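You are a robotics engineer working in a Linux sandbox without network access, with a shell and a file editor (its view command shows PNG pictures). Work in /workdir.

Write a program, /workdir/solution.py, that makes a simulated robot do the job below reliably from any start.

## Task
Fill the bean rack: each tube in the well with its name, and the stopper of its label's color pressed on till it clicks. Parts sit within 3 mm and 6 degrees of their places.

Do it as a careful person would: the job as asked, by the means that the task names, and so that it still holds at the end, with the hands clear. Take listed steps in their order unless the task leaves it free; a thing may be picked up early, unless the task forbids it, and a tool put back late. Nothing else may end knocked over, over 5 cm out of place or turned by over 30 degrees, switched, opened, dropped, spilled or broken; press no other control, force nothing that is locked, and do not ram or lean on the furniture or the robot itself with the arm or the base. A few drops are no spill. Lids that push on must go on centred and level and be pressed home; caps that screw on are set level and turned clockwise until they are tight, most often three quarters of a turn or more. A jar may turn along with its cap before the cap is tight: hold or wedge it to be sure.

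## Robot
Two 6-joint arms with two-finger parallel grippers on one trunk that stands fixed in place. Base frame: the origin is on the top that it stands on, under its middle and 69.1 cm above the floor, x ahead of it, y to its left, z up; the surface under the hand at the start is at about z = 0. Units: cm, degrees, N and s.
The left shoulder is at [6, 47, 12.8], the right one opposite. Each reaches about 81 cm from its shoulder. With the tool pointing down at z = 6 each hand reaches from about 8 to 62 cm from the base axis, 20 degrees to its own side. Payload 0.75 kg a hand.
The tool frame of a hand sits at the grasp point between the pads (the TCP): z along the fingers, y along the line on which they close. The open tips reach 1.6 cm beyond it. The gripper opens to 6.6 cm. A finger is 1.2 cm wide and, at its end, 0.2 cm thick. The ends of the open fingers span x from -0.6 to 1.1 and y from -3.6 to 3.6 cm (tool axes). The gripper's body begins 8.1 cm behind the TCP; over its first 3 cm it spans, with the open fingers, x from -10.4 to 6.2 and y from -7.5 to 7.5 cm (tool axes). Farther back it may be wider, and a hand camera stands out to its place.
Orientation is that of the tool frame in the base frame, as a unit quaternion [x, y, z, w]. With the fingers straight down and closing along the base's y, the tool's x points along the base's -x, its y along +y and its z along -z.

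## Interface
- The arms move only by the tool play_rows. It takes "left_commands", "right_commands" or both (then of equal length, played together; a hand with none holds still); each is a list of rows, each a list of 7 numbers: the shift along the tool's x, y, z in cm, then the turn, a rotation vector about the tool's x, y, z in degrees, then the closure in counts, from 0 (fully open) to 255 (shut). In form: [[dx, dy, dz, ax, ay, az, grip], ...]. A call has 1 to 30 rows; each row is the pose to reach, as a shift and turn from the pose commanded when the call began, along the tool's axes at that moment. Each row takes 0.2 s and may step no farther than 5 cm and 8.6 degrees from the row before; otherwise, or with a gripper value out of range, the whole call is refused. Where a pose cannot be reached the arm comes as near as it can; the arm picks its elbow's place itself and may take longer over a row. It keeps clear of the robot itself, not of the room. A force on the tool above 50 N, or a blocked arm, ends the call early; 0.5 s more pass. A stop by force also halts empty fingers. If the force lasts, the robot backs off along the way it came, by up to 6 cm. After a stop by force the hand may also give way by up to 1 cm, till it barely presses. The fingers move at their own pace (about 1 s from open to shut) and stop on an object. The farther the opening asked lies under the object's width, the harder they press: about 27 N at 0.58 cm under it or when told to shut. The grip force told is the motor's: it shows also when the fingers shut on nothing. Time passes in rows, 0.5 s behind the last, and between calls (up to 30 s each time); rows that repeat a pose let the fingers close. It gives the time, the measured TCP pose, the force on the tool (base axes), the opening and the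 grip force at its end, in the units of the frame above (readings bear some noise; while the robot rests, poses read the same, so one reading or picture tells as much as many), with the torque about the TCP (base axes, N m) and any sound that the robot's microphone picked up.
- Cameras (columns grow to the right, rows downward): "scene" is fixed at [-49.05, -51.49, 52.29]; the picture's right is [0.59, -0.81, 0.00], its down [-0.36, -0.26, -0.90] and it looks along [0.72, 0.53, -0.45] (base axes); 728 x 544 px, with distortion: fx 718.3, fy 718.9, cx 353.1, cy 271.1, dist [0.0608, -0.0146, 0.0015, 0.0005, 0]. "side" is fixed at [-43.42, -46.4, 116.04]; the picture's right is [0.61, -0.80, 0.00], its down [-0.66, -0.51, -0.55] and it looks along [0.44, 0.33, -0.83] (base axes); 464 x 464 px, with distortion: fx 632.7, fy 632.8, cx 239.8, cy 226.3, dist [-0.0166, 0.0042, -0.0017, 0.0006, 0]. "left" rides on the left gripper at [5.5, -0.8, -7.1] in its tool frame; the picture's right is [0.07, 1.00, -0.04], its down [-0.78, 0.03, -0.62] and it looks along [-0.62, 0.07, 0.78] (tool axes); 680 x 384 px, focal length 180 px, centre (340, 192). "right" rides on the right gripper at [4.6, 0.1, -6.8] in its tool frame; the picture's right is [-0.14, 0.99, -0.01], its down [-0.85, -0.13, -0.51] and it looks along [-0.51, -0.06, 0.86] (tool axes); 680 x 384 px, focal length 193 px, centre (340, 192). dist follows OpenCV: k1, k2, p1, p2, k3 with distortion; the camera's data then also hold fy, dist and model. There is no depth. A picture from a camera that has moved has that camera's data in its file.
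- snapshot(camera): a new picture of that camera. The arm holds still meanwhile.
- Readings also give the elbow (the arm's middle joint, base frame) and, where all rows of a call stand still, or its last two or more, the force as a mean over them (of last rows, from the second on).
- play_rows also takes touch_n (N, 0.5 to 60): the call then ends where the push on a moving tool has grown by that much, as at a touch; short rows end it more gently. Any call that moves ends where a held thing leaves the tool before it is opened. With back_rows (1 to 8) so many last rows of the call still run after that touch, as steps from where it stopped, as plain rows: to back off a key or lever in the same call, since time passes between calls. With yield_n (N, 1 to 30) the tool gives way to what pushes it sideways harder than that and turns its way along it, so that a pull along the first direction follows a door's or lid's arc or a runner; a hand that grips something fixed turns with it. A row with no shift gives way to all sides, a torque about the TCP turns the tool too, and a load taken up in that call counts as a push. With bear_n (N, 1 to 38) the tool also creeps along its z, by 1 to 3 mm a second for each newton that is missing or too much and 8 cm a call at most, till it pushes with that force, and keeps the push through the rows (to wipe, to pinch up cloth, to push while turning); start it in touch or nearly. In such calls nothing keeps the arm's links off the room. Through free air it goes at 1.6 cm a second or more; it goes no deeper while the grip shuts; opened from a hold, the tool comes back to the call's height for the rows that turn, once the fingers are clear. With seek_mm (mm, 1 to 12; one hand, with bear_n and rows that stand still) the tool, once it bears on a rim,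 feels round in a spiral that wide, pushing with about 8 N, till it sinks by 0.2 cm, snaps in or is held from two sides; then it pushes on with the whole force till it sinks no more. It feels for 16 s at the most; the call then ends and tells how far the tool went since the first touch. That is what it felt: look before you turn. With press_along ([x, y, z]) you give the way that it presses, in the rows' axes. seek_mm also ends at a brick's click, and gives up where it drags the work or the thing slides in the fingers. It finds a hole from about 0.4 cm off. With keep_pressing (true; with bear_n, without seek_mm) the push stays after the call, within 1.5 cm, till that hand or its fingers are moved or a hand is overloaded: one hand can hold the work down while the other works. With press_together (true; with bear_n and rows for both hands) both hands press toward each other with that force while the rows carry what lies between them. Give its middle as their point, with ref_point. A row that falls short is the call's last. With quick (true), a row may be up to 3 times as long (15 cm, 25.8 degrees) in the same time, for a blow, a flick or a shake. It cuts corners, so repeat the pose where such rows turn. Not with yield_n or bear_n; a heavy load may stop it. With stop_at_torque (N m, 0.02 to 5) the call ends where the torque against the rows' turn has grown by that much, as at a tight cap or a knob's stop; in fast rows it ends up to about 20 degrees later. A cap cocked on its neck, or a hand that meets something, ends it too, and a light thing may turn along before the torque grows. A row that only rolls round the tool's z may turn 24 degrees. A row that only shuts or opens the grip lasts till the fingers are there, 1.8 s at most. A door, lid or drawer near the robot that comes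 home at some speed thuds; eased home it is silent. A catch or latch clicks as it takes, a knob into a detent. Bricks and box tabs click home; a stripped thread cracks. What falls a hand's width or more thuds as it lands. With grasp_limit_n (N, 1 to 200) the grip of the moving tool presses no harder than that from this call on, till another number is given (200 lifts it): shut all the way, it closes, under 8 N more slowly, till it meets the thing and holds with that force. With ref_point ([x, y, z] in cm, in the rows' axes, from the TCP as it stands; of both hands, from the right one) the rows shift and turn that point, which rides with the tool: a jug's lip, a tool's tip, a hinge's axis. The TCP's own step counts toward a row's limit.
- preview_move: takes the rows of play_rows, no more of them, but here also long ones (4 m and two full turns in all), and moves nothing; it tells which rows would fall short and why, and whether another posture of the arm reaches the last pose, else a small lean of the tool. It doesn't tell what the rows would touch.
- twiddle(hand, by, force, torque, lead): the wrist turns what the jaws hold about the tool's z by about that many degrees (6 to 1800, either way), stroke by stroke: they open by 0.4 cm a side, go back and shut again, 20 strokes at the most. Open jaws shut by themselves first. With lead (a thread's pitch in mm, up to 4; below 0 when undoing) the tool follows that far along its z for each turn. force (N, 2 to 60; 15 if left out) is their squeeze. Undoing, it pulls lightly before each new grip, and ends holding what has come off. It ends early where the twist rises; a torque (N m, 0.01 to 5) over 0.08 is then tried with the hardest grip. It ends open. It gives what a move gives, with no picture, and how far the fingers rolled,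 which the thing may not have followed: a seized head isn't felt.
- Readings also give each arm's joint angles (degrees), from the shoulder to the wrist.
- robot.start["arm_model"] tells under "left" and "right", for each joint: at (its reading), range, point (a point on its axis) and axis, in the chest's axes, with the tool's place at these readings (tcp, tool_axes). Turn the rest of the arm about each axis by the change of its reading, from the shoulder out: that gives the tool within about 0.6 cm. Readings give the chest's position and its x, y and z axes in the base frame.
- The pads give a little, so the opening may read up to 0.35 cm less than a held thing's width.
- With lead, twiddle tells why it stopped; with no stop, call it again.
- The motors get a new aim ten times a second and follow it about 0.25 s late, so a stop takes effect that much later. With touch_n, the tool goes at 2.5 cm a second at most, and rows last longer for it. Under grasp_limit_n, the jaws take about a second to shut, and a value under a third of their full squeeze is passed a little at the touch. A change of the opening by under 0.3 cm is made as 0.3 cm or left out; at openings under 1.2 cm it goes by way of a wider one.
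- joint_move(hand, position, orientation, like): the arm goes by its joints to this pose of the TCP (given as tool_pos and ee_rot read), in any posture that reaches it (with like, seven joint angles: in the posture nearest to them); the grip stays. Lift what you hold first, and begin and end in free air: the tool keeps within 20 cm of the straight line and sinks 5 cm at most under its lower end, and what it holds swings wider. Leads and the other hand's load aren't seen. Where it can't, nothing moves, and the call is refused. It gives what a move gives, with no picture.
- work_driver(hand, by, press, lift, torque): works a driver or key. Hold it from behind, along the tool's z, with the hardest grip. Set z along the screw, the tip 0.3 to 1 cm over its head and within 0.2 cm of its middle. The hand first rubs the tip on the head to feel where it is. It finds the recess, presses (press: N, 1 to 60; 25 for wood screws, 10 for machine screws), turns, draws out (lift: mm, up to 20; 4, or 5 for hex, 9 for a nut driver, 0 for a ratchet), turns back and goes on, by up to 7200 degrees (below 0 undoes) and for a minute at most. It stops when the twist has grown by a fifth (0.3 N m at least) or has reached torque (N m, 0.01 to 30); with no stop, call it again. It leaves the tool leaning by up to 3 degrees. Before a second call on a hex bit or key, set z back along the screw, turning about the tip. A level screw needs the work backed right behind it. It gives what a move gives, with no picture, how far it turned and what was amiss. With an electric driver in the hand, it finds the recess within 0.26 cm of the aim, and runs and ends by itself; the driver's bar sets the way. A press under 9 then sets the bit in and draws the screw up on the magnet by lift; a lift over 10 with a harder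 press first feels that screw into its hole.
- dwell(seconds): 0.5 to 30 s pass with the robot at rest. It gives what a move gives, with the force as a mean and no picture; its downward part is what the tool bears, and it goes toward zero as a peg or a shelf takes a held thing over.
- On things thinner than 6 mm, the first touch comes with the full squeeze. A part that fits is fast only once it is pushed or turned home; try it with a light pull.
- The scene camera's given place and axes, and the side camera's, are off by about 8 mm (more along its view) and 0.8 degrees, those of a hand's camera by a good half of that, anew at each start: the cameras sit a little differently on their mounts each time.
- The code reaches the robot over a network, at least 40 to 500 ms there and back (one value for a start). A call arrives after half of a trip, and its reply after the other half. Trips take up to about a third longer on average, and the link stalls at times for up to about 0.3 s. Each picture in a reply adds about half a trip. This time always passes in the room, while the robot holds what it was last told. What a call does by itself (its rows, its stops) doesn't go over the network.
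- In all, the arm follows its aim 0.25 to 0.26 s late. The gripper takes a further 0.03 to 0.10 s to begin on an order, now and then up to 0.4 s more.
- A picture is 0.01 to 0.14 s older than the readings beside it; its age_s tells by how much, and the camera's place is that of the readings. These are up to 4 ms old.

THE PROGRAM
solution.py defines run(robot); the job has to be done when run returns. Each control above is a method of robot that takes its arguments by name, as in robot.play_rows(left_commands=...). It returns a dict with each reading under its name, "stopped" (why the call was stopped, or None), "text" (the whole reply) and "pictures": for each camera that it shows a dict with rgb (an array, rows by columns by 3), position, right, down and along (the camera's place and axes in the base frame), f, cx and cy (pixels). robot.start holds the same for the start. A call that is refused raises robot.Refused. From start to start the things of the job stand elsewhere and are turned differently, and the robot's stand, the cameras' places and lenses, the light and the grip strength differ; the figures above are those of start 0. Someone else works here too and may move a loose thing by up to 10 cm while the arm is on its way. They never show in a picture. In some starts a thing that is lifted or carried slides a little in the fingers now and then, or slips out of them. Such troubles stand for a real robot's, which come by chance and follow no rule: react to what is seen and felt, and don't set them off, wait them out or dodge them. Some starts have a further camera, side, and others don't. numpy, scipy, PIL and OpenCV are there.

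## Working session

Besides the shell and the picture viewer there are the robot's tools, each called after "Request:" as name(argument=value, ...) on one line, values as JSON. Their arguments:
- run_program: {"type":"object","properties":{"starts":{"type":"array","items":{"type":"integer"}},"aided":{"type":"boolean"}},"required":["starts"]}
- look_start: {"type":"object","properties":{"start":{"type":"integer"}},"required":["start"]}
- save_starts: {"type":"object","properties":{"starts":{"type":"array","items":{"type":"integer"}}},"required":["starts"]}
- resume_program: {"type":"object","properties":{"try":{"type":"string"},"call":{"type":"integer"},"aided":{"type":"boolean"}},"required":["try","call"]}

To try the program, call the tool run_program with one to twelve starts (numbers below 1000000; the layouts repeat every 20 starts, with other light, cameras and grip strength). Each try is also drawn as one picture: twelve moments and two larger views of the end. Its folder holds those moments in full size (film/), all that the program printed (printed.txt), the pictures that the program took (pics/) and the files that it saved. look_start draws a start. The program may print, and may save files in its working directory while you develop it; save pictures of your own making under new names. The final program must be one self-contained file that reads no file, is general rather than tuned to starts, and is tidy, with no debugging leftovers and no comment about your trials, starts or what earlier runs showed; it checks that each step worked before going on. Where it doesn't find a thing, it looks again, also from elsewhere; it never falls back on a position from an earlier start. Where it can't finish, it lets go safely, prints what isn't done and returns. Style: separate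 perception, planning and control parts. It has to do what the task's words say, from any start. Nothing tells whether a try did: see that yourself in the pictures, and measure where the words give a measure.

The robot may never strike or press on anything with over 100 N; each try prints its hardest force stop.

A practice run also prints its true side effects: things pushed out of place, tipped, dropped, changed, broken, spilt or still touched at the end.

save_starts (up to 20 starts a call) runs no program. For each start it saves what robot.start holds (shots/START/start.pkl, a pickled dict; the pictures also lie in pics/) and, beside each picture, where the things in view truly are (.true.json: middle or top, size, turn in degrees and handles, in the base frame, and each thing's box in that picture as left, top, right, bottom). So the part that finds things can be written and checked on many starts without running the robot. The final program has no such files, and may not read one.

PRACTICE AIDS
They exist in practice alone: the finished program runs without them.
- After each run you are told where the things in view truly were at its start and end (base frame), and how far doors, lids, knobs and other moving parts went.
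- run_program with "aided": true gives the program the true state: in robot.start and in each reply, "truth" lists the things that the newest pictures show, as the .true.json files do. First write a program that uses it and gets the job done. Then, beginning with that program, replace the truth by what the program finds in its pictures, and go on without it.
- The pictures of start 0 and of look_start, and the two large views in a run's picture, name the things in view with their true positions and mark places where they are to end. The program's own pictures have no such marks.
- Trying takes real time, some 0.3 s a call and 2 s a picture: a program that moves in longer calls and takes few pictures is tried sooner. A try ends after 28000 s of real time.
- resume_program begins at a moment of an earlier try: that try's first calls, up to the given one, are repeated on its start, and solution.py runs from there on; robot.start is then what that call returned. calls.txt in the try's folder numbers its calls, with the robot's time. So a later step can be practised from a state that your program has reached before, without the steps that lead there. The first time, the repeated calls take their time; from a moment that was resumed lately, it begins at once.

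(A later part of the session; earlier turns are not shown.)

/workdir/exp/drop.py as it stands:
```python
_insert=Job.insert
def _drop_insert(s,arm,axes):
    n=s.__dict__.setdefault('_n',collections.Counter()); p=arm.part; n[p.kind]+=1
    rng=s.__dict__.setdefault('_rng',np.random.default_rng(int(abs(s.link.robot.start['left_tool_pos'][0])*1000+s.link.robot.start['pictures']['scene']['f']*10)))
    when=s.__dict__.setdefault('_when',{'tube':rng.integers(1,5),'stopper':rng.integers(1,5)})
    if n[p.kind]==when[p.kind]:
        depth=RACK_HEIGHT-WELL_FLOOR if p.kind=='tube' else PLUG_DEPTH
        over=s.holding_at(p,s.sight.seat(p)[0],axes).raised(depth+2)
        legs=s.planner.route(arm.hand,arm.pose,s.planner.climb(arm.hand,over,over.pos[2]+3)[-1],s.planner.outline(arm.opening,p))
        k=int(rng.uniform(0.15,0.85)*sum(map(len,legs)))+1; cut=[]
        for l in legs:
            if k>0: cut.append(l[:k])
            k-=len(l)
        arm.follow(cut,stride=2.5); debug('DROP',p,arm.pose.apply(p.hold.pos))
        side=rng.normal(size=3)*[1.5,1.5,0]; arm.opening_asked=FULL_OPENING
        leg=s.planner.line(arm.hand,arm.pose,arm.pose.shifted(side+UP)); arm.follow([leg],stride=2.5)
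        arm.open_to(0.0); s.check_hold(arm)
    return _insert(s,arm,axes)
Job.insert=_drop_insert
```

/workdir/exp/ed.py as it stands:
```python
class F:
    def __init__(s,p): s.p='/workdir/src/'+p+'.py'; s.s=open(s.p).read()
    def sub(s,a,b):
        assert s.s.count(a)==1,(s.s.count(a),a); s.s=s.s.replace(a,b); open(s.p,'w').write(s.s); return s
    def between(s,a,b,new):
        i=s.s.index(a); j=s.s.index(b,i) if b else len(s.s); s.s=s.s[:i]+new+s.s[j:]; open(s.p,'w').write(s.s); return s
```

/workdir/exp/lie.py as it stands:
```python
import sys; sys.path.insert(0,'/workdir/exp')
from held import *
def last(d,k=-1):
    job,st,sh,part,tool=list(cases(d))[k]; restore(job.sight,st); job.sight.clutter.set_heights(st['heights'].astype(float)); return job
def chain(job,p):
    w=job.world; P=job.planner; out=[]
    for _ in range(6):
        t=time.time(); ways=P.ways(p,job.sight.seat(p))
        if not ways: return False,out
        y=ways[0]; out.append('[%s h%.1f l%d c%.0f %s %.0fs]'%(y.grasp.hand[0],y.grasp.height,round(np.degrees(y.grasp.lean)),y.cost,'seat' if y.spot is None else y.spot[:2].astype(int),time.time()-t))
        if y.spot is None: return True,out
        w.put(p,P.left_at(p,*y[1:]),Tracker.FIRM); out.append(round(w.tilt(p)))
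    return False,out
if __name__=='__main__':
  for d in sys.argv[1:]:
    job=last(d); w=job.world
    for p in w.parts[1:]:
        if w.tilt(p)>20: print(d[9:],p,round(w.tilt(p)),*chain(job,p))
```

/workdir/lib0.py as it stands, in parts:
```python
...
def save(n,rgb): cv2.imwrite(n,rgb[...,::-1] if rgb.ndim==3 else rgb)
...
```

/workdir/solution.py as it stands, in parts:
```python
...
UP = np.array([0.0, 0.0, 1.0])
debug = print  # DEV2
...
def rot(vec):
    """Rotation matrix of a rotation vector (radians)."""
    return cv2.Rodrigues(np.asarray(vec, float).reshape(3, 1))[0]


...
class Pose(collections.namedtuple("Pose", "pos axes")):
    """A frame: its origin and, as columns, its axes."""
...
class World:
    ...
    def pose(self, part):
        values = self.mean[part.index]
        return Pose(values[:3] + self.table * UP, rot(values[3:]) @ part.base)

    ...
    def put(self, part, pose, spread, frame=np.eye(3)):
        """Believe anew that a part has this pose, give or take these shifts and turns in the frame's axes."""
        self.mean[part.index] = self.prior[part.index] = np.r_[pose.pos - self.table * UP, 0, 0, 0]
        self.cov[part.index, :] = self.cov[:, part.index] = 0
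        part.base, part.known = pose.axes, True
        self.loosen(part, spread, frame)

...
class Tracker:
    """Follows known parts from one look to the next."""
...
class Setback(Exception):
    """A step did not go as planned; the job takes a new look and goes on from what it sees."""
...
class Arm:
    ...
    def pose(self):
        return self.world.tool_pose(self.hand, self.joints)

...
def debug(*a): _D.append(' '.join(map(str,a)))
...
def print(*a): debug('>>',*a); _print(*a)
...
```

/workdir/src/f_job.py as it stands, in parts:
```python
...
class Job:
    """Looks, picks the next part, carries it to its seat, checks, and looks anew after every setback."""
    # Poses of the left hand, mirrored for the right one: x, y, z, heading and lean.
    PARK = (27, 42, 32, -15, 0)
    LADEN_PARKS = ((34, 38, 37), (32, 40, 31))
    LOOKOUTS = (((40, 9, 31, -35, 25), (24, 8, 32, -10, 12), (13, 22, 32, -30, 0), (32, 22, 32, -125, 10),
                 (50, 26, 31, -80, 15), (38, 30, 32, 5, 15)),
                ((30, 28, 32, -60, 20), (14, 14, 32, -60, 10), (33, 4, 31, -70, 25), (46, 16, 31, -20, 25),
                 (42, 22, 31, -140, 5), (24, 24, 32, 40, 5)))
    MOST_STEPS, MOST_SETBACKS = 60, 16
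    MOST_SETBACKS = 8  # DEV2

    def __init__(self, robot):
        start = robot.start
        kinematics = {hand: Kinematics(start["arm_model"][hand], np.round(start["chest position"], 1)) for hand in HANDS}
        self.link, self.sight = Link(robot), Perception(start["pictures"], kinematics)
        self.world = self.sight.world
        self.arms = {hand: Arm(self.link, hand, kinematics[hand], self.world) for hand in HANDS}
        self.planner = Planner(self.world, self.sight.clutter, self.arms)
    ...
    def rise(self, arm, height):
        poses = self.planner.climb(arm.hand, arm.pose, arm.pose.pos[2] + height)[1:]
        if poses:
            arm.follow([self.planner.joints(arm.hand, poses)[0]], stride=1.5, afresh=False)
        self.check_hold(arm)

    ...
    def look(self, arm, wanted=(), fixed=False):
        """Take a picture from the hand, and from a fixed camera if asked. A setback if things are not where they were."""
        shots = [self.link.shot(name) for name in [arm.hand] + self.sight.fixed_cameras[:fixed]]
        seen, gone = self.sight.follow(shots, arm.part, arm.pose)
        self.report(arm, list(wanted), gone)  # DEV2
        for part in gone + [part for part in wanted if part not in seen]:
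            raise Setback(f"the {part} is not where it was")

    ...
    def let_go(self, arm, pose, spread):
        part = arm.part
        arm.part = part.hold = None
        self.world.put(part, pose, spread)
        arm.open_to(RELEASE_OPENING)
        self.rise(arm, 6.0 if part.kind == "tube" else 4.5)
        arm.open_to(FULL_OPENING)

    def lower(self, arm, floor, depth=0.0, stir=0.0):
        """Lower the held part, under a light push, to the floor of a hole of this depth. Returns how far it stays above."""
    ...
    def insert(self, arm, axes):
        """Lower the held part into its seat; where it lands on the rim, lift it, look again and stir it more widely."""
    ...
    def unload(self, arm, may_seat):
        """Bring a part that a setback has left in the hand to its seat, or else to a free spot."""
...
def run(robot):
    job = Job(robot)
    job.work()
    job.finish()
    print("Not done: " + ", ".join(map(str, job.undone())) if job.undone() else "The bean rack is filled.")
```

```bash
cd /workdir && export OPENBLAS_NUM_THREADS=1 && python - <<'E'
import sys; sys.path.insert(0,'exp')
from ed import F
j=F('f_job')
j.between('''    def finish(self):''','''def run(robot):''','''    def ease_down(self, arm):
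        """Lower the held part onto whatever is under it, and let go."""
        self.lower(arm, self.world.table, depth=math.inf)
        self.let_go(arm, arm.pose @ arm.part.hold, Tracker.TURNED)

    def finish(self):
        """Put down whatever is still held, on a free spot or else right below, and take the hands away."""
        for arm in sorted(self.arms.values(), key=lambda arm: arm.pose.pos[2]):
            for step, laden in ((self.unload, True), (self.ease_down, True), (self.park, False)):
                try:
                    if bool(arm.part) == laden:
                        step(arm)
                except Setback as setback:
                    print(f"Setback: {setback}.")


''')
j.sub('def unload(self, arm, may_seat):','def unload(self, arm, may_seat=False):')
E
cat > exp/shift.py <<'E'
_seat_tube=Job.seat_tube
def _shift_seat(s,arm,axes):
    if not hasattr(s,'_shifted'):
        s._shifted=1; rng=np.random.default_rng(int(s.link.robot.start['pictures']['scene']['f']*10)); a=rng.uniform(0,7); w=s.world; p=w.pose(w.rack)
        d=rng.uniform(2,9)*np.array([np.cos(a),np.sin(a),0]); w.put(w.rack,Pose(p.pos+d,rot(rng.normal()*.1*UP)@p.axes),Tracker.FIRM); debug('SHIFT',d)
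        s.rise(arm,8); s.look(arm,[w.rack],fixed=True); debug('SHIFT UNNOTICED'); raise Setback('hook')
    return _seat_tube(s,arm,axes)
Job.seat_tube=_shift_seat
E
sed -i 's/MOST_SETBACKS = 8  # DEV2/MOST_SETBACKS = 10  # DEV2/' src/f_job.py; ./mkdev.sh exp/drop.py exp/shift.py; python -m pyflakes solution.py 2>/dev/null | head; awk '/DROP green/{f=1} f' runs/012_start35/debug.txt | grep -vE "press|lower|stir|look" | cut -c1-150 | head -30
```

```text
2307 solution.py
DROP green stopper [ 22.97 -15.72  13.05]
   ! thud None
>> Setback: the green stopper slipped out of the fingers.
   labels ['JAVA', 'DECAF', 'KENYA', 'PERU'] 0.51
blue stopper left cost 1.3 lean 20 None t 618.9
   grip -0.25 [-0.04  0.14 -0.23]
   ! snap None
yellow stopper right cost 0.7 lean 0 None t 686.3
   grip -0.25 [0.01 0.03 0.03]
   ! snap None
red stopper right cost 0.3 lean 0 None t 748.0
   grip -0.25 [-0.12  0.01 -0.12]
   ! snap None
>> Setback: nothing that is left to do can be seen and reached.
   labels ['JAVA', 'DECAF', 'KENYA', 'PERU'] 0.5
green stopper right cost 24.5 lean 40 None t 868.6
   grip -0.25 [0.06 0.13 0.  ]
   ! snap None
   labels ['JAVA', 'DECAF', 'KENYA', 'PERU'] 0.49
>> The bean rack is filled.
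real 885 cpu 74
```

Request:
run_program(starts=[22,23,24,30,31,34,20,28,32,38], aided=true)

```text
start 22: the program ran to its end; ended at 1219 s after 630 calls; force stops 0; side effects: none; picture: runs/013_start22/film.png
truly, at the start (base frame, cm): kenya bean tube middle [50.2, -9.2, 3.5], turned 13.0 degrees; java bean tube middle [36.4, -0.6, 3.5], turned -106.0 degrees; decaf bean tube middle [23.2, 31.3, 3.5], turned -158.0 degrees; peru bean tube middle [8.4, -2.4, 3.5], turned -87.0 degrees; red stopper middle [31.5, -32.2, 0.5], turned -53.0 degrees; blue stopper middle [15.4, 16.5, 0.5], turned 136.0 degrees; yellow stopper middle [21.4, -22.8, 0.5], turned -144.0 degrees; green stopper middle [13.1, -8.4, 0.5], turned 89.0 degrees; bean rack middle [26.6, -1.3, 0.9], turned -90.0 degrees; white pail middle [44.8, 21.7, 7.2], turned -82.0 degrees; coffee tin middle [60.3, 3.6, 4.4], turned -41.0 degrees; dish soap middle [57.3, -22.1, 10.7], turned 172.0 degrees; scrap tray middle [32.0, 42.8, 0.6], turned -63.0 degrees
truly, at the end (base frame, cm): kenya bean tube middle [33.1, -15.4, 1.2], turned -41.0 degrees; java bean tube middle [28.1, 1.7, 4.1], turned -142.0 degrees; decaf bean tube middle [28.1, -4.5, 4.1], turned 58.0 degrees; peru bean tube middle [28.2, -10.6, 4.1], turned -174.0 degrees; red stopper middle [31.5, -32.2, 0.5], turned -53.0 degrees; blue stopper middle [28.1, 1.7, 8.6], turned 114.0 degrees; yellow stopper middle [28.1, -4.5, 8.6], turned -71.0 degrees; green stopper middle [28.2, -10.6, 8.6], turned 112.0 degrees; scrap tray middle [32.0, 42.8, 0.6], turned -63.0 degrees; red seal middle [20.0, 51.5, 0.4], turned 77.0 degrees; cracked seal middle [35.8, 58.0, 0.4], turned 56.0 degrees; white pail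 middle [44.8, 21.7, 7.2], turned -82.0 degrees; drip nozzle middle [25.5, -67.5, 2.9], turned 123.0 degrees; tap leaflet middle [47.6, 64.4, 12.5], turned -84.0 degrees; valve block middle [25.5, -67.5, 1.2], turned -57.0 degrees; dish soap middle [57.3, -22.1, 10.7], turned 172.0 degrees
Setback: the rack is not where it was.
Setback: the red tube slipped out of the fingers.
Setback: the yellow stopper slipped out of the fingers.
Setback: nothing that is left to do can be seen and reached.
Setback: nothing that is left to do can be seen and reached.
Setback: nothing that is left to do can be seen and reached.
Setback: nothing that is left to do can be seen and reached.
Setback: nothing that is left to do can be seen and reached.
Setback: nothing that is left to do can be seen and reached.
Setback: nothing that is left to do can be seen and reached.
Not done: red tube, red stopper

start 23: the program ran to its end; ended at 765 s after 461 calls; force stops 0; side effects: none; picture: runs/013_start23/film.png
truly, at the start (base frame, cm): java bean tube middle [32.0, -6.6, 4.1], turned -140.0 degrees; peru bean tube middle [6.7, -16.8, 4.1], turned 44.0 degrees; kenya bean tube middle [37.1, -24.3, 4.1], turned -166.0 degrees; decaf bean tube middle [18.4, 17.2, 4.1], turned 0.0 degrees; blue stopper middle [49.9, 17.0, 1.0], turned -56.0 degrees; green stopper middle [29.1, 17.0, 1.0], turned -117.0 degrees; red stopper middle [41.3, -7.2, 1.0], turned 120.0 degrees; yellow stopper middle [37.2, -16.7, 1.0], turned -25.0 degrees; dish soap middle [39.1, 6.6, 11.1], turned 146.0 degrees; bean rack middle [22.6, -4.3, 1.4], turned -96.0 degrees; coffee tin middle [58.7, 3.0, 4.9], turned 20.0 degrees; scrap tray middle [27.8, 37.7, 1.0], turned -51.0 degrees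; cracked seal middle [33.2, 45.7, 0.8], turned 66.0 degrees; red seal middle [25.9, 49.6, 0.8], turned 137.0 degrees
truly, at the end (base frame, cm): java bean tube middle [24.9, 4.3, 4.7], turned -80.0 degrees; peru bean tube middle [24.3, -1.6, 4.7], turned 84.0 degrees; kenya bean tube middle [23.6, -7.4, 4.7], turned -141.0 degrees; decaf bean tube middle [23.1, -13.3, 4.7], turned -88.0 degrees; blue stopper middle [24.9, 4.3, 9.4], turned -89.0 degrees; green stopper middle [24.3, -1.6, 9.4], turned 105.0 degrees; red stopper middle [23.6, -7.4, 9.4], turned -158.0 degrees; yellow stopper middle [23.1, -13.3, 9.4], turned 9.0 degrees; scrap tray middle [27.8, 37.7, 1.0], turned -51.0 degrees; cracked seal middle [33.2, 45.7, 0.8], turned 66.0 degrees; red seal middle [25.9, 49.6, 0.8], turned 137.0 degrees; tap leaflet middle [54.9, 60.8, 13.7], turned -115.0 degrees; dish soap middle [39.1, 6.6, 11.1], turned 146.0 degrees
Setback: the rack is not where it was.
Setback: the yellow tube slipped out of the fingers.
Setback: the red stopper slipped out of the fingers.
The bean rack is filled.

start 24: the program ran to its end; ended at 849 s after 441 calls; force stops 0; side effects: none; picture: runs/013_start24/film.png
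truly, at the start (base frame, cm): decaf bean tube middle [33.1, -19.6, 3.7], turned 17.0 degrees; java bean tube middle [20.8, 34.9, 3.7], turned 63.0 degrees; peru bean tube middle [40.0, 9.8, 3.7], turned -108.0 degrees; kenya bean tube middle [17.2, 20.3, 3.7], turned 74.0 degrees; yellow stopper middle [37.8, -14.5, 0.4], turned 112.0 degrees; blue stopper middle [17.5, -5.7, 0.4], turned 83.0 degrees; green stopper middle [16.6, 13.1, 0.4], turned 129.0 degrees; red stopper middle [28.4, 23.6, 0.4], turned 15.0 degrees; bean rack middle [30.2, 4.4, 0.8], turned -85.0 degrees; coffee tin middle [56.7, 4.5, 4.2], turned 140.0 degrees; scrap tray middle [32.0, 44.4, 0.2], turned -43.0 degrees
truly, at the end (base frame, cm): decaf bean tube middle [30.7, 13.2, 4.3], turned 32.0 degrees; java bean tube middle [31.3, 7.4, 4.3], turned 75.0 degrees; peru bean tube middle [31.7, 1.6, 4.3], turned 175.0 degrees; kenya bean tube middle [32.4, -4.1, 4.3], turned 79.0 degrees; yellow stopper middle [30.7, 13.2, 9.2], turned -7.0 degrees; blue stopper middle [31.3, 7.4, 9.2], turned 73.0 degrees; green stopper middle [31.7, 1.6, 9.2], turned -149.0 degrees; red stopper middle [32.4, -4.1, 9.2], turned 14.0 degrees; scrap tray middle [32.0, 44.4, 0.2], turned -43.0 degrees; red seal middle [26.6, 54.3, 0.1], turned 58.0 degrees; cracked seal middle [33.1, 61.4, 0.1], turned 148.0 degrees; drip nozzle middle [21.0, -65.1, -2.1], turned 54.0 degrees; tap leaflet middle [51.8, 66.3, 13.1], turned -101.0 degrees; valve block middle [21.0, -65.1, -3.9], turned -126.0 degrees
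Setback: the rack is not where it was.
Setback: the yellow tube slipped out of the fingers.
Setback: the green stopper slipped out of the fingers.
The bean rack is filled.

start 30: the program ran to its end; ended at 1048 s after 565 calls; force stops 0; side effects: none; picture: runs/013_start30/film.png
truly, at the start (base frame, cm): java bean tube middle [36.8, -19.2, 3.8], turned 127.0 degrees; kenya bean tube middle [19.6, -37.9, 3.8], turned 7.0 degrees; peru bean tube middle [46.3, 14.5, 3.8], turned 83.0 degrees; decaf bean tube middle [21.4, 2.7, 3.8], turned -71.0 degrees; blue stopper middle [24.7, 14.4, 0.6], turned -130.0 degrees; red stopper middle [44.6, -21.4, 0.6], turned -107.0 degrees; green stopper middle [25.9, 30.4, 0.6], turned -153.0 degrees; yellow stopper middle [21.0, -17.7, 0.6], turned 165.0 degrees; bean rack middle [35.9, -0.7, 1.0], turned -96.0 degrees; coffee tin middle [27.7, -27.9, 4.4], turned 25.0 degrees; white pail middle [62.4, 2.7, 7.2], turned -177.0 degrees; dish soap middle [52.5, 27.4, 10.7], turned -159.0 degrees; scrap tray middle [44.8, 45.9, 0.5], turned -77.0 degrees
truly, at the end (base frame, cm): java bean tube middle [38.3, 8.0, 4.4], turned -81.0 degrees; kenya bean tube middle [37.6, 2.2, 4.4], turned -61.0 degrees; peru bean tube middle [36.9, -3.7, 4.4], turned 35.0 degrees; decaf bean tube middle [36.3, -9.7, 4.4], turned -128.0 degrees; blue stopper middle [38.3, 8.0, 9.2], turned -120.0 degrees; red stopper middle [37.6, 2.2, 9.2], turned -67.0 degrees; green stopper middle [36.9, -3.7, 9.2], turned 127.0 degrees; yellow stopper middle [36.3, -9.7, 9.2], turned 23.0 degrees; coffee tin middle [27.7, -27.9, 4.4], turned 25.0 degrees; scrap tray middle [44.8, 45.9, 0.5], turned -77.0 degrees; drip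 nozzle middle [23.8, -65.1, 2.5], turned 131.0 degrees; red seal middle [34.9, 60.4, 0.3], turned 81.0 degrees; dish soap middle [52.5, 27.4, 10.7], turned -159.0 degrees; valve block middle [23.8, -65.1, 0.8], turned -49.0 degrees
Setback: the rack is not where it was.
Setback: the yellow tube slipped out of the fingers.
Setback: the yellow stopper slipped out of the fingers.
The bean rack is filled.

start 31: the program ran to its end; ended at 903 s after 552 calls; force stops 0; side effects: none; picture: runs/013_start31/film.png
truly, at the start (base frame, cm): decaf bean tube middle [40.4, -5.3, 4.3], turned -135.0 degrees; java bean tube middle [29.4, -15.1, 4.3], turned -7.0 degrees; peru bean tube middle [35.8, 31.5, 4.3], turned -171.0 degrees; kenya bean tube middle [41.8, 12.4, 4.3], turned 42.0 degrees; yellow stopper middle [39.1, -29.3, 1.0], turned 102.0 degrees; blue stopper middle [43.0, 27.1, 1.0], turned -130.0 degrees; green stopper middle [15.8, 8.6, 1.0], turned 93.0 degrees; red stopper middle [21.5, -6.3, 1.0], turned -30.0 degrees; bean rack middle [31.9, 9.7, 1.4], turned -86.0 degrees; coffee tin middle [51.8, -30.3, 4.8], turned -140.0 degrees; white pail middle [60.1, 38.5, 7.6], turned 31.0 degrees; scrap tray middle [36.0, 51.4, 0.8], turned -77.0 degrees
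truly, at the end (base frame, cm): decaf bean tube middle [32.7, 18.4, 4.9], turned -151.0 degrees; java bean tube middle [33.1, 12.5, 4.9], turned 41.0 degrees; peru bean tube middle [33.5, 6.8, 4.9], turned 131.0 degrees; kenya bean tube middle [33.9, 1.0, 4.9], turned 13.0 degrees; yellow stopper middle [32.7, 18.4, 9.9], turned 152.0 degrees; blue stopper middle [33.1, 12.5, 9.9], turned -149.0 degrees; green stopper middle [33.5, 6.8, 9.9], turned 64.0 degrees; red stopper middle [33.9, 1.0, 9.9], turned -25.0 degrees; drip nozzle middle [26.9, -57.2, 4.3], turned 50.0 degrees; valve block middle [26.9, -57.2, 2.7], turned -130.0 degrees; scrap tray middle [36.0, 51.4, 0.8], turned -77.0 degrees; red seal middle [25.1, 63.6, 0.7], turned 107.0 degrees; coffee tin middle [51.8, -30.3, 4.8], turned -140.0 degrees; cracked seal middle [32.4, 64.9, 0.7], turned 94.0 degrees; narrow board middle [18.8, -67.9, 2.1], turned -94.0 degrees; white pail middle [60.1, 38.5, 7.6], turned 31.0 degrees
Setback: the rack is not where it was.
Setback: the yellow tube slipped out of the fingers.
Setback: the green stopper is not where it was.
Setback: the yellow stopper slipped out of the fingers.
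The bean rack is filled.

start 34: the program ran to its end; ended at 1074 s after 634 calls; force stops 0; side effects: none; picture: runs/013_start34/film.png
truly, at the start (base frame, cm): decaf bean tube middle [38.5, 8.5, 3.6], turned 104.0 degrees; kenya bean tube middle [40.4, 27.6, 3.6], turned -130.0 degrees; java bean tube middle [21.0, 28.9, 3.6], turned -34.0 degrees; peru bean tube middle [37.6, -34.2, 3.6], turned 176.0 degrees; yellow stopper middle [14.7, 8.7, 0.4], turned -137.0 degrees; red stopper middle [32.2, 17.2, 0.4], turned -76.0 degrees; blue stopper middle [12.3, -4.5, 0.4], turned 147.0 degrees; green stopper middle [39.6, -7.9, 0.4], turned -80.0 degrees; bean rack middle [29.1, -2.0, 0.8], turned -90.0 degrees; scrap tray middle [27.3, 41.2, 0.3], turned -155.0 degrees; cracked seal middle [39.3, 47.7, 0.1], turned 38.0 degrees; red seal middle [32.0, 50.6, 0.1], turned 109.0 degrees; white pail middle [52.2, -22.5, 7.0], turned -9.0 degrees; tap leaflet middle [57.4, 60.7, 12.0], turned -86.0 degrees
truly, at the end (base frame, cm): decaf bean tube middle [30.5, 6.9, 4.2], turned 65.0 degrees; kenya bean tube middle [30.6, 1.0, 4.2], turned -63.0 degrees; java bean tube middle [30.5, -5.1, 4.2], turned -47.0 degrees; peru bean tube middle [30.5, -11.0, 4.2], turned -46.0 degrees; yellow stopper middle [30.5, 6.9, 9.1], turned -148.0 degrees; red stopper middle [30.6, 1.0, 9.1], turned 120.0 degrees; blue stopper middle [30.5, -5.1, 9.1], turned -115.0 degrees; green stopper middle [54.9, -11.6, 1.2], turned 13.0 degrees; scrap tray middle [27.3, 41.2, 0.3], turned -155.0 degrees; red seal middle [32.0, 50.6, 0.1], turned 109.0 degrees; cracked seal middle [39.3, 47.7, 0.1], turned 38.0 degrees; white pail middle [52.2, -22.5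, 7.0], turned -9.0 degrees; drip nozzle middle [20.7, -67.6, -0.2], turned 89.0 degrees; tap leaflet middle [57.4, 60.7, 12.0], turned -86.0 degrees; valve block middle [20.7, -67.6, -1.9], turned -91.0 degrees
Setback: the rack is not where it was.
Setback: the red tube slipped out of the fingers.
Setback: the green stopper slipped out of the fingers.
Setback: nothing that is left to do can be seen and reached.
Setback: nothing that is left to do can be seen and reached.
Setback: nothing that is left to do can be seen and reached.
Setback: nothing that is left to do can be seen and reached.
Setback: nothing that is left to do can be seen and reached.
Setback: nothing that is left to do can be seen and reached.
Setback: nothing that is left to do can be seen and reached.
Not done: green stopper

start 20: the program ran to its end; ended at 1150 s after 558 calls; force stops 0; side effects: none; picture: runs/013_start20/film.png
truly, at the start (base frame, cm): java bean tube middle [44.6, 16.3, 4.6], turned -19.0 degrees; decaf bean tube middle [40.4, 11.3, 4.6], turned -150.0 degrees; kenya bean tube middle [28.0, -27.3, 4.6], turned 161.0 degrees; peru bean tube middle [38.9, -11.9, 4.6], turned 9.0 degrees; blue stopper middle [4.9, -30.0, 1.2], turned -89.0 degrees; yellow stopper middle [35.1, -31.1, 1.2], turned -67.0 degrees; red stopper middle [17.4, 12.4, 1.2], turned -141.0 degrees; green stopper middle [18.1, -11.5, 1.2], turned -56.0 degrees; steel pitcher middle [32.2, 23.3, 6.7], turned -127.0 degrees; bean rack middle [30.7, -5.1, 1.6], turned -103.0 degrees; coffee tin middle [55.3, -14.6, 5.0], turned 172.0 degrees; scrap tray middle [37.7, 41.8, 1.0], turned -126.0 degrees
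truly, at the end (base frame, cm): java bean tube middle [34.0, 3.3, 5.2], turned 52.0 degrees; decaf bean tube middle [33.5, 17.2, 1.7], turned 103.0 degrees; kenya bean tube middle [31.4, -8.4, 5.2], turned 114.0 degrees; peru bean tube middle [30.1, -14.1, 5.2], turned -43.0 degrees; blue stopper middle [34.0, 3.3, 10.3], turned 27.0 degrees; yellow stopper middle [35.1, -31.1, 1.2], turned -67.0 degrees; red stopper middle [31.4, -8.4, 10.3], turned -149.0 degrees; green stopper middle [30.1, -14.1, 10.3], turned 67.0 degrees; red seal middle [24.5, 51.9, 0.9], turned 97.0 degrees; steel pitcher middle [32.2, 23.3, 6.7], turned -127.0 degrees; scrap tray middle [37.7, 41.8, 1.0], turned -126.0 degrees; cracked seal middle [44.2, 55.5, 0.9], turned 111.0 degrees; drip nozzle middle [17.5, -73.7, 5.9], turned 68.0 degrees; valve block middle [17.5, -73.7, 4.2], turned -112.0 degrees
Setback: the rack is not where it was.
Setback: the yellow tube slipped out of the fingers.
Setback: the green stopper slipped out of the fingers.
Setback: nothing that is left to do can be seen and reached.
Setback: nothing that is left to do can be seen and reached.
Setback: nothing that is left to do can be seen and reached.
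Setback: nothing that is left to do can be seen and reached.
Setback: nothing that is left to do can be seen and reached.
Setback: nothing that is left to do can be seen and reached.
Setback: nothing that is left to do can be seen and reached.
Not done: yellow tube, yellow stopper

start 28: the program ran to its end; ended at 941 s after 554 calls; force stops 0; side effects: none; picture: runs/013_start28/film.png
truly, at the start (base frame, cm): kenya bean tube middle [50.5, -30.8, 3.5], turned 46.0 degrees; java bean tube middle [20.0, -5.2, 3.5], turned -39.0 degrees; decaf bean tube middle [35.9, 21.9, 3.5], turned -41.0 degrees; peru bean tube middle [26.8, -23.8, 3.5], turned -126.0 degrees; red stopper middle [41.3, -5.6, 0.4], turned 51.0 degrees; blue stopper middle [26.8, -37.8, 0.4], turned 163.0 degrees; yellow stopper middle [17.4, 14.6, 0.4], turned 86.0 degrees; green stopper middle [31.9, 29.0, 0.4], turned -59.0 degrees; coffee tin middle [40.0, -20.9, 4.3], turned -117.0 degrees; bean rack middle [30.5, -3.3, 0.8], turned -86.0 degrees; dish soap middle [61.9, -20.5, 10.5], turned 7.0 degrees; scrap tray middle [30.9, 42.0, 0.4], turned -116.0 degrees; cracked seal middle [30.3, 51.6, 0.2], turned 138.0 degrees
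truly, at the end (base frame, cm): kenya bean tube middle [31.2, 5.1, 4.1], turned -166.0 degrees; java bean tube middle [31.6, -0.5, 4.1], turned -33.0 degrees; decaf bean tube middle [6.1, -3.8, 0.9], turned -27.0 degrees; peru bean tube middle [32.4, -11.6, 4.1], turned 176.0 degrees; red stopper middle [31.2, 5.1, 8.7], turned 31.0 degrees; blue stopper middle [31.6, -0.5, 8.7], turned -152.0 degrees; yellow stopper middle [17.4, 14.6, 0.4], turned 86.0 degrees; green stopper middle [32.4, -11.6, 8.7], turned 157.0 degrees; scrap tray middle [30.9, 42.0, 0.4], turned -116.0 degrees; cracked seal middle [30.3, 51.6, 0.2], turned 138.0 degrees; red seal middle [21.8, 55.7, 0.2], turned 66.0 degrees; coffee tin middle [40.0, -20.9, 4.3], turned -117.0 degrees; tap leaflet middle [51.6, 66.4, 13.2], turned -96.0 degrees; drip nozzle middle [30.8, -74.3, 4.5], turned 134.0 degrees; valve block middle [30.8, -74.3, 2.9], turned -46.0 degrees
Setback: the rack is not where it was.
Setback: the yellow tube slipped out of the fingers.
Setback: the blue stopper slipped out of the fingers.
Setback: nothing that is left to do can be seen and reached.
Setback: nothing that is left to do can be seen and reached.
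Setback: nothing that is left to do can be seen and reached.
Setback: nothing that is left to do can be seen and reached.
Setback: nothing that is left to do can be seen and reached.
Setback: nothing that is left to do can be seen and reached.
Setback: nothing that is left to do can be seen and reached.
Not done: yellow tube, yellow stopper

start 32: the program ran to its end; ended at 974 s after 508 calls; force stops 0; side effects: none; picture: runs/013_start32/film.png
truly, at the start (base frame, cm): kenya bean tube middle [30.0, 22.8, 3.6], turned -108.0 degrees; peru bean tube middle [17.1, -21.7, 3.6], turned 28.0 degrees; java bean tube middle [22.6, 1.0, 3.6], turned -103.0 degrees; decaf bean tube middle [15.4, -1.2, 3.6], turned -11.0 degrees; red stopper middle [44.5, -6.4, 0.4], turned -152.0 degrees; green stopper middle [17.3, 8.4, 0.4], turned -156.0 degrees; blue stopper middle [46.1, -31.2, 0.4], turned 104.0 degrees; yellow stopper middle [42.9, -15.9, 0.4], turned -20.0 degrees; bean rack middle [33.2, -1.6, 0.8], turned -93.0 degrees; scrap tray middle [28.2, 34.5, 0.2], turned -102.0 degrees; dish soap middle [62.0, 3.8, 10.0], turned 119.0 degrees; cracked seal middle [40.0, 45.6, 0.0], turned 98.0 degrees; white pail middle [63.3, -22.2, 6.7], turned -110.0 degrees
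truly, at the end (base frame, cm): kenya bean tube middle [35.1, 6.7, 4.3], turned -118.0 degrees; peru bean tube middle [34.8, 1.1, 4.3], turned 51.0 degrees; java bean tube middle [34.5, -4.5, 4.3], turned -88.0 degrees; decaf bean tube middle [34.2, -10.2, 4.3], turned -7.0 degrees; red stopper middle [35.1, 6.7, 9.2], turned 163.0 degrees; green stopper middle [34.8, 1.1, 9.2], turned -161.0 degrees; blue stopper middle [34.5, -4.5, 9.2], turned -116.0 degrees; yellow stopper middle [34.2, -10.2, 9.2], turned -8.0 degrees; scrap tray middle [28.2, 34.5, 0.2], turned -102.0 degrees; cracked seal middle [40.0, 45.6, 0.0], turned 98.0 degrees; red seal middle [25.7, 55.6, 0.0], turned 119.0 degrees; drip nozzle middle [39.3, -67.3, 7.2], turned 48.0 degrees; valve block middle [39.3, -67.3, 5.5], turned -132.0 degrees; ball lever middle [38.4, 71.6, 3.4], turned -29.0 degrees; white drip cone middle [44.9, -73.1, 5.3], turned 89.0 degrees; pin block middle [38.4, 71.6, 0.5], turned -29.0 degrees
Setback: the rack is not where it was.
Setback: the green tube slipped out of the fingers.
Setback: the green stopper slipped out of the fingers.
The bean rack is filled.

start 38: the program ran to its end; ended at 831 s after 478 calls; force stops 0; side effects: none; picture: runs/013_start38/film.png
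truly, at the start (base frame, cm): java bean tube middle [15.5, -17.0, 4.2], turned 50.0 degrees; decaf bean tube middle [51.1, -25.2, 4.2], turned 156.0 degrees; peru bean tube middle [29.2, 14.0, 4.2], turned -36.0 degrees; kenya bean tube middle [14.0, -6.9, 4.2], turned 67.0 degrees; blue stopper middle [38.6, 20.2, 1.1], turned -156.0 degrees; yellow stopper middle [22.2, -2.8, 1.1], turned -9.0 degrees; green stopper middle [26.1, -31.0, 1.1], turned 133.0 degrees; red stopper middle [48.5, 7.9, 1.1], turned -36.0 degrees; steel pitcher middle [27.2, 27.2, 6.6], turned -177.0 degrees; bean rack middle [32.3, -7.9, 1.5], turned -93.0 degrees; scrap tray middle [34.6, 45.0, 0.9], turned -31.0 degrees
truly, at the end (base frame, cm): java bean tube middle [34.2, 1.5, 4.8], turned 36.0 degrees; decaf bean tube middle [34.0, -4.8, 4.8], turned -128.0 degrees; peru bean tube middle [68.4, -15.0, 1.7], turned 177.0 degrees; kenya bean tube middle [33.3, -17.4, 4.8], turned 35.0 degrees; blue stopper middle [34.2, 1.5, 9.5], turned 140.0 degrees; yellow stopper middle [34.0, -4.8, 9.5], turned -97.0 degrees; green stopper middle [26.1, -31.0, 1.1], turned 133.0 degrees; red stopper middle [33.3, -17.4, 9.5], turned -30.0 degrees; steel pitcher middle [27.2, 27.2, 6.6], turned -177.0 degrees; red seal middle [23.9, 48.7, 0.8], turned 58.0 degrees; scrap tray middle [34.6, 45.0, 0.9], turned -31.0 degrees; cracked seal middle [34.2, 57.4, 0.8], turned 139.0 degrees; drip nozzle middle [28.4, -73.2, 6.6], turned 138.0 degrees; valve block middle [28.4, -73.2, 4.9], turned -42.0 degrees
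Setback: the rack is not where it was.
Setback: the green tube slipped out of the fingers.
Setback: the green tube is not where it was.
Setback: nothing that is left to do can be seen and reached.
Setback: nothing that is left to do can be seen and reached.
Setback: nothing that is left to do can be seen and reached.
Setback: nothing that is left to do can be seen and reached.
Setback: nothing that is left to do can be seen and reached.
Setback: nothing that is left to do can be seen and reached.
Setback: nothing that is left to do can be seen and reached.
Not done: green tube, green stopper
```

```bash
cd /workdir && for n in 22 23 24 30 31 34 20 28 32 38; do echo "== $n"; grep -E "DROP|odd|>> S|cost.*grasp|unload" runs/013_start$n/debug.txt | grep -vE "grasp [0-9.]+ (0|10|20|30) lean.*None|rack is not|slipped|nothing that" | sed 's/err \[[^]]*\]/ok/' | cut -c1-130 | awk '!s[$0]++' | head -12; done; python - <<'E'
from PIL import Image
import glob
ims=[]
for n in (22,20,28,38):
    f=sorted(glob.glob(f'runs/013_start{n}/pics/*_side.png')) or sorted(glob.glob(f'runs/013_start{n}/pics/*_scene.png'))
    im=Image.open(f[-1]).convert('RGB'); ims.append(im.resize((600,int(600*im.size[1]/im.size[0]))).crop((0,50,600,500)))
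G=Image.new('RGB',(1200,900))
for k,im in enumerate(ims): G.paste(im,(k%2*600,k//2*450))
G.save('tmp/g.png')
E
```

```text
== 22
unload red tube 0.006848981565846901 None
DROP red tube [ 33.74 -30.46  24.46]
   odd red tube ok tilt 86 ([32.9, -15.2, 1.2], 90)
DROP yellow stopper [ 20.12 -22.25   9.6 ]
   odd red tube ok tilt 90 ([33.1, -15.4, 1.2], 90)
   odd yellow stopper ok tilt 180 ([34.5, -27.9, 0.5], 180)
yellow stopper right cost 23.0 grasp 1.63 140 lean 50 [ 16.   -18.    -0.57] t 613.5
   odd yellow stopper ok tilt 90 ([15.3, -17.8, 1.4], 90)
yellow stopper right cost 11.9 grasp 1.63 52 lean 52 [14.   -4.   -0.56] t 694.0
== 23
unload blue tube 0.9815437681906085 None
DROP yellow tube [ 18.06 -14.14  12.24]
   odd yellow tube ok tilt 90 ([11.8, -13.5, 1.6], 90)
yellow tube right cost 12.6 grasp 4.6 -52 lean -52 [ 12.   -14.    -0.18] t 330.3
DROP red stopper [37.11 -9.4  15.08]
== 24
unload yellow tube 0.20222733683650945 None
DROP yellow tube [ 40.63 -16.66  19.26]
   odd yellow tube ok tilt 90 ([53.3, -24.0, 0.9], 90)
yellow tube right cost 45.1 grasp 4.6 -62 lean -62 [ 12.   -14.    -0.66] t 349.6
yellow tube left cost 4.6 grasp 6.7 -15 lean -15 None t 455.3
DROP green stopper [20.75  9.29 17.33]
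== 30
unload blue tube 6.276201485349285e-05 None
DROP yellow tube [26.05  0.02  6.32]
   odd yellow tube ok tilt 90 ([19.8, 1.5, 1.2], 90)
yellow tube right cost 12.8 grasp 6.7 -62 lean -62 [18.   0.  -0.4] t 370.6
yellow stopper right cost 0.6 grasp 1.63 -15 lean -15 None t 517.0
DROP yellow stopper [ 22.74 -19.46   8.8 ]
   odd yellow stopper ok tilt 180 ([19.7, -20.3, 0.6], 180)
yellow stopper right cost 20.6 grasp 1.63 140 lean 50 [ 14.  -10.   -0.4] t 743.2
   odd yellow stopper ok tilt 90 ([14.4, -10.1, 1.4], 90)
yellow stopper right cost 25.8 grasp 1.63 62 lean 62 [16.  -2.  -0.4] t 832.5
yellow stopper right cost 0.7 grasp 1.63 -15 lean -15 None t 945.4
== 31
unload blue tube 0.33714508168246243 None
DROP yellow tube [37.88  0.87 14.85]
   odd yellow tube ok tilt 90 ([49.1, -7.9, 1.4], 90)
yellow tube right cost 18.5 grasp 6.7 105 lean 15 [16.    0.   -0.41] t 306.9
   odd yellow tube ok tilt 89 ([16.4, -0.7, 1.4], 90)
yellow tube right cost 11.7 grasp 6.7 75 lean 75 [16.    0.   -0.37] t 387.8
>> Setback: the green stopper is not where it was.
yellow stopper right cost 5.1 grasp 1.63 -15 lean -15 [16.    2.   -0.34] t 615.9
DROP yellow stopper [20.04 23.32 10.12]
== 34
unload blue tube 0.05813034686185734 None
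DROP red tube [43.14 17.44 11.48]
   odd red tube ok tilt 90 ([39.5, 9.3, 1.0], 90)
red tube left cost 18.5 grasp 4.6 105 lean 15 [ 14.   -14.    -0.86] t 309.5
   odd red tube ok tilt 90 ([14.2, -13.9, 1.0], 90)
red tube right cost 10.2 grasp 6.7 62 lean 62 [ 14.   -14.    -0.81] t 392.4
green stopper right cost 5.0 grasp 1.63 -15 lean -15 None t 565.8
DROP green stopper [ 35.29 -10.5   17.6 ]
   odd green stopper ok tilt 90 ([54.9, -11.6, 1.2], 90)
== 20
unload blue tube 0.0062964184035579785 None
DROP yellow tube [40.05 11.51 11.71]
   odd yellow tube ok tilt 90 ([33.5, 17.2, 1.7], 90)
blue stopper right cost 1.4 grasp 1.63 -15 lean -15 None t 377.9
DROP green stopper [ 16.73 -25.34   8.36]
   odd green stopper ok tilt 53 ([25.4, -25.5, 1.7], 53)
green stopper right cost 6.7 grasp 1.63 40 lean 40 [16.   4.  -0.1] t 561.8
== 28
unload blue tube 0.0028674753227043723 None
DROP yellow tube [31.4  -1.82 14.99]
   odd yellow tube ok tilt 90 ([6.1, -3.8, 0.9], 90)
DROP blue stopper [ 29.56 -33.24  14.56]
== 32
unload blue tube 0.0016661385247335745 None
DROP green tube [ 18.08 -20.48  14.42]
DROP green stopper [25.66  4.35 11.38]
   odd green stopper ok tilt 90 ([21.7, 18.7, 1.0], 90)
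green stopper left cost 22.5 grasp 1.63 90 lean 0 [16.   -2.   -0.66] t 647.4
   odd green stopper ok tilt 90 ([15.4, -2.0, 1.0], 90)
green stopper right cost 14.7 grasp 1.63 52 lean 52 [16.   -2.   -0.66] t 754.5
== 38
unload green tube 0.40672775527367305 None
DROP green tube [ 35.83 -19.77  14.68]
   odd green tube ok tilt 89 ([35.2, -12.4, 4.9], 90)
>> Setback: the green tube is not where it was.
   odd green tube ok tilt 90 ([68.4, -15.0, 1.7], 90)
red stopper left cost 4.8 grasp 1.63 40 lean 40 None t 373.4
   odd green tube ok tilt 89 ([68.4, -15.0, 1.7], 90)
```

View /workdir/tmp/g.png

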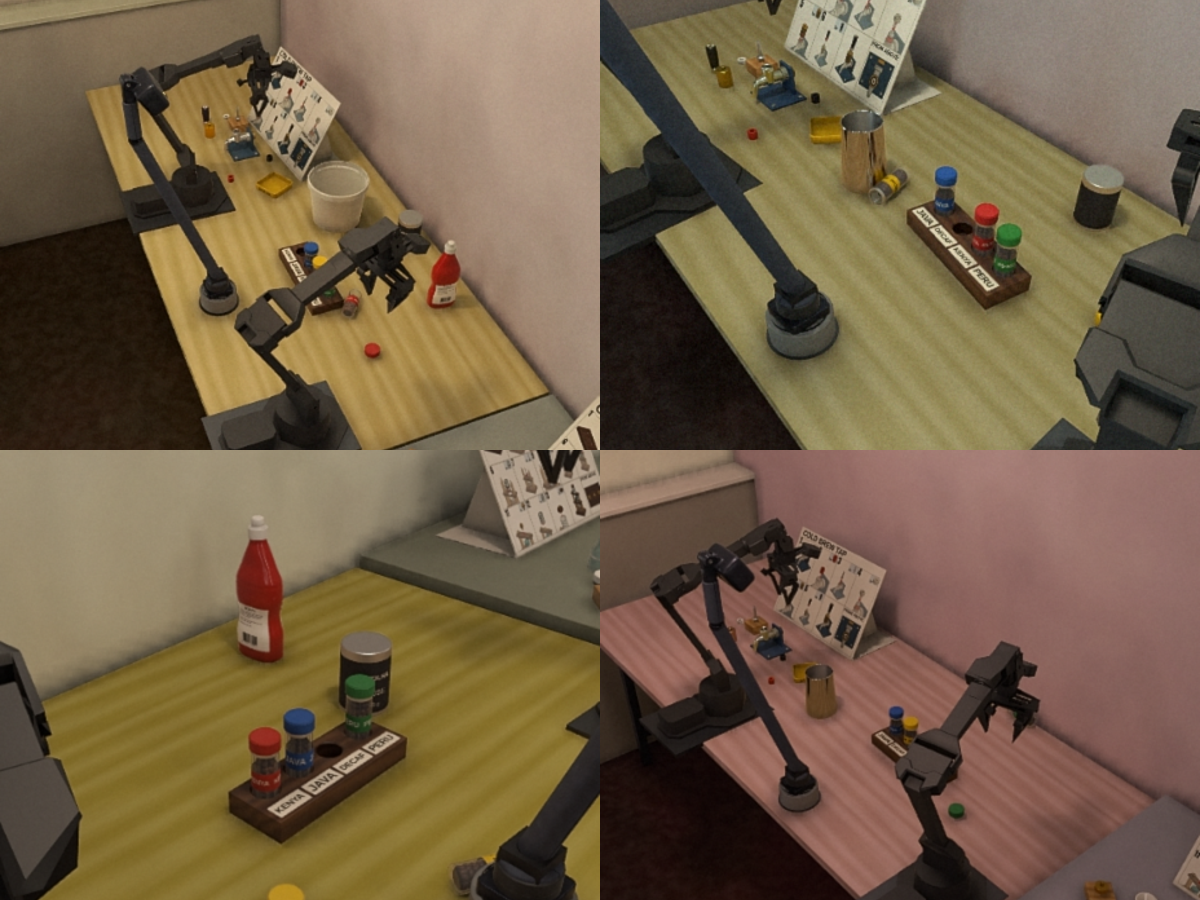

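```bash
cd /workdir && export OPENBLAS_NUM_THREADS=1 && awk '/DROP green/{f=1} f' runs/013_start38/debug.txt | cut -c1-140 | head -34; (timeout 500 python exp/replay.py 013_start22 013_start20 013_start28 013_start38 > tmp/r1.txt 2>&1 &); sed 's/^mode=/S.FULL_OPENING=5.0; mode=/' exp/mc.py > exp/mc2.py; R="010_start1 010_start5 010_start7 010_start9 010_start11 010_start13 010_start14 010_start15 011_start2 011_start8 011_start10 011_start12 011_start16 011_start17 011_start18 011_start19 012_start23 012_start24 012_start26"; timeout 550 python exp/mc2.py fall $R
```

```text
DROP green tube [ 35.83 -19.77  14.68]
   ! thud None
>> Setback: the green tube slipped out of the fingers.
   find green tube [0.09 0.   0.   0.02 0.05 0.   0.02 0.01 0.   0.52 0.51 0.56 0.56 0.56 0.56 0.52 0.51 0.57 0.55 0.52 0.51 0.52 0.51 0.57 
   labels ['JAVA', 'DECAF', 'KENYA', 'PERU'] 0.48
   odd green tube err [-0.04, -0.0, 0.12] tilt 89 ([35.2, -12.4, 4.9], 90)
blue tube right cost 0.2 grasp 6.7 10 lean 10 None t 183.4
   look 99 
   look 101 tube 35/56 [-0.34 -0.16  0.03] tilt 0|0 
   look 104 tube 45/56 [-0.33 -0.17  0.02] tilt 0|0 
   grip -0.14 [-0.09  0.09  0.02]
   look 107 tube 36/44 [-0.43 -0.17 -0.07] tilt 1|0 
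   look 110 rack 31/36 [-0.34 -0.14 -0.08] tube 31/44 [-0.38 -0.32  0.05] tilt 1|1 
   look 113 rack 33/35 [-0.35 -0.13 -0.09] tube 28/43 [-0.29 -0.26  0.06] tilt 0|1 
   stir 0.12 [-0.01  0.03 -0.03]
   lower 1.47 1.66 [1.8 1.7 4.1]
   lower 0.62 0.99 [ 0.4 -0.8  3.6]
   lower -0.05 0.36 [0.2 0.  3.6]
   look 124 tube 40/56 [-0.34 -0.23  0.03] tilt 0|0 rack 31/35 [-0.35 -0.13 -0.09] 
yellow tube right cost 0.4 grasp 6.7 0 lean 0 None t 235.6
   look 126 
   look 128 tube 39/56 [-0.43 -0.21  0.03] tilt 0|0 
   look 131 tube 37/56 [-0.45 -0.22  0.04] tilt 0|0 
   grip -0.14 [-0.03 -0.02 -0.33]
   look 134 tube 33/41 [-0.55 -0.22  0.22] tilt 0|1 
   look 137 rack 35/38 [-0.34 -0.14 -0.09] tube 23/41 [-0.26 -0.23  0.18] tilt 0|1 
   look 140 rack 32/33 [-0.35 -0.14 -0.09] tube 32/41 [-0.37 -0.25  0.01] tilt 1|0 
   stir 0.12 [0.05 0.03 0.45]
   lower 1.71 1.68 [1.8 1.6 2.8]
   lower 0.85 0.91 [0.6 1.  3.7]
   lower 0.08 0.16 [0.7 1.4 3.5]
   lower -0.3 0.14 [ 2.6  6.4 10.7]
   look 150 tube 42/56 [-0.34 -0.3   0.05] tilt 0|0 rack 64/65 [-0.35 -0.14 -0.09] 
red tube right cost 0.5 grasp 6.7 0 lean 0 None t 278.5
010_start1 blue tube 90 [42.  1. -0.] gap 1.5 clutter 1.5
010_start1 yellow tube 90 [ 45. -14.  -0.] gap 1.7 clutter 1.7
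010_start5 blue tube 90 [54. -1. -1.] gap 3.1 clutter 9.2
010_start11 red stopper 90 [25.  0. -0.] gap 1.7 clutter 29.5
011_start8 red tube 90 [ 53. -30.  -1.] gap 3.0 clutter 3.0
011_start8 green tube 90 [ 33. -24.  -1.] gap 1.2 clutter 1.2
011_start10 red tube 90 [ 22. -38.  -1.] gap 1.3 clutter 1.3
011_start17 blue stopper 90 [ 45. -16.  -0.] gap 3.6 clutter 3.6
011_start19 green stopper 90 [ 5. -7. -1.] gap 1.6 clutter 4.3
012_start23 green stopper 180 [31.  6. -0.] gap 0.8 clutter 1.5
012_start26 green stopper 90 [23. 10. -1.] gap 1.8 clutter 31.2
Counter({('stopper', True): 71, ('tube', True): 70, ('tube', False): 6, ('stopper', False): 5})
```

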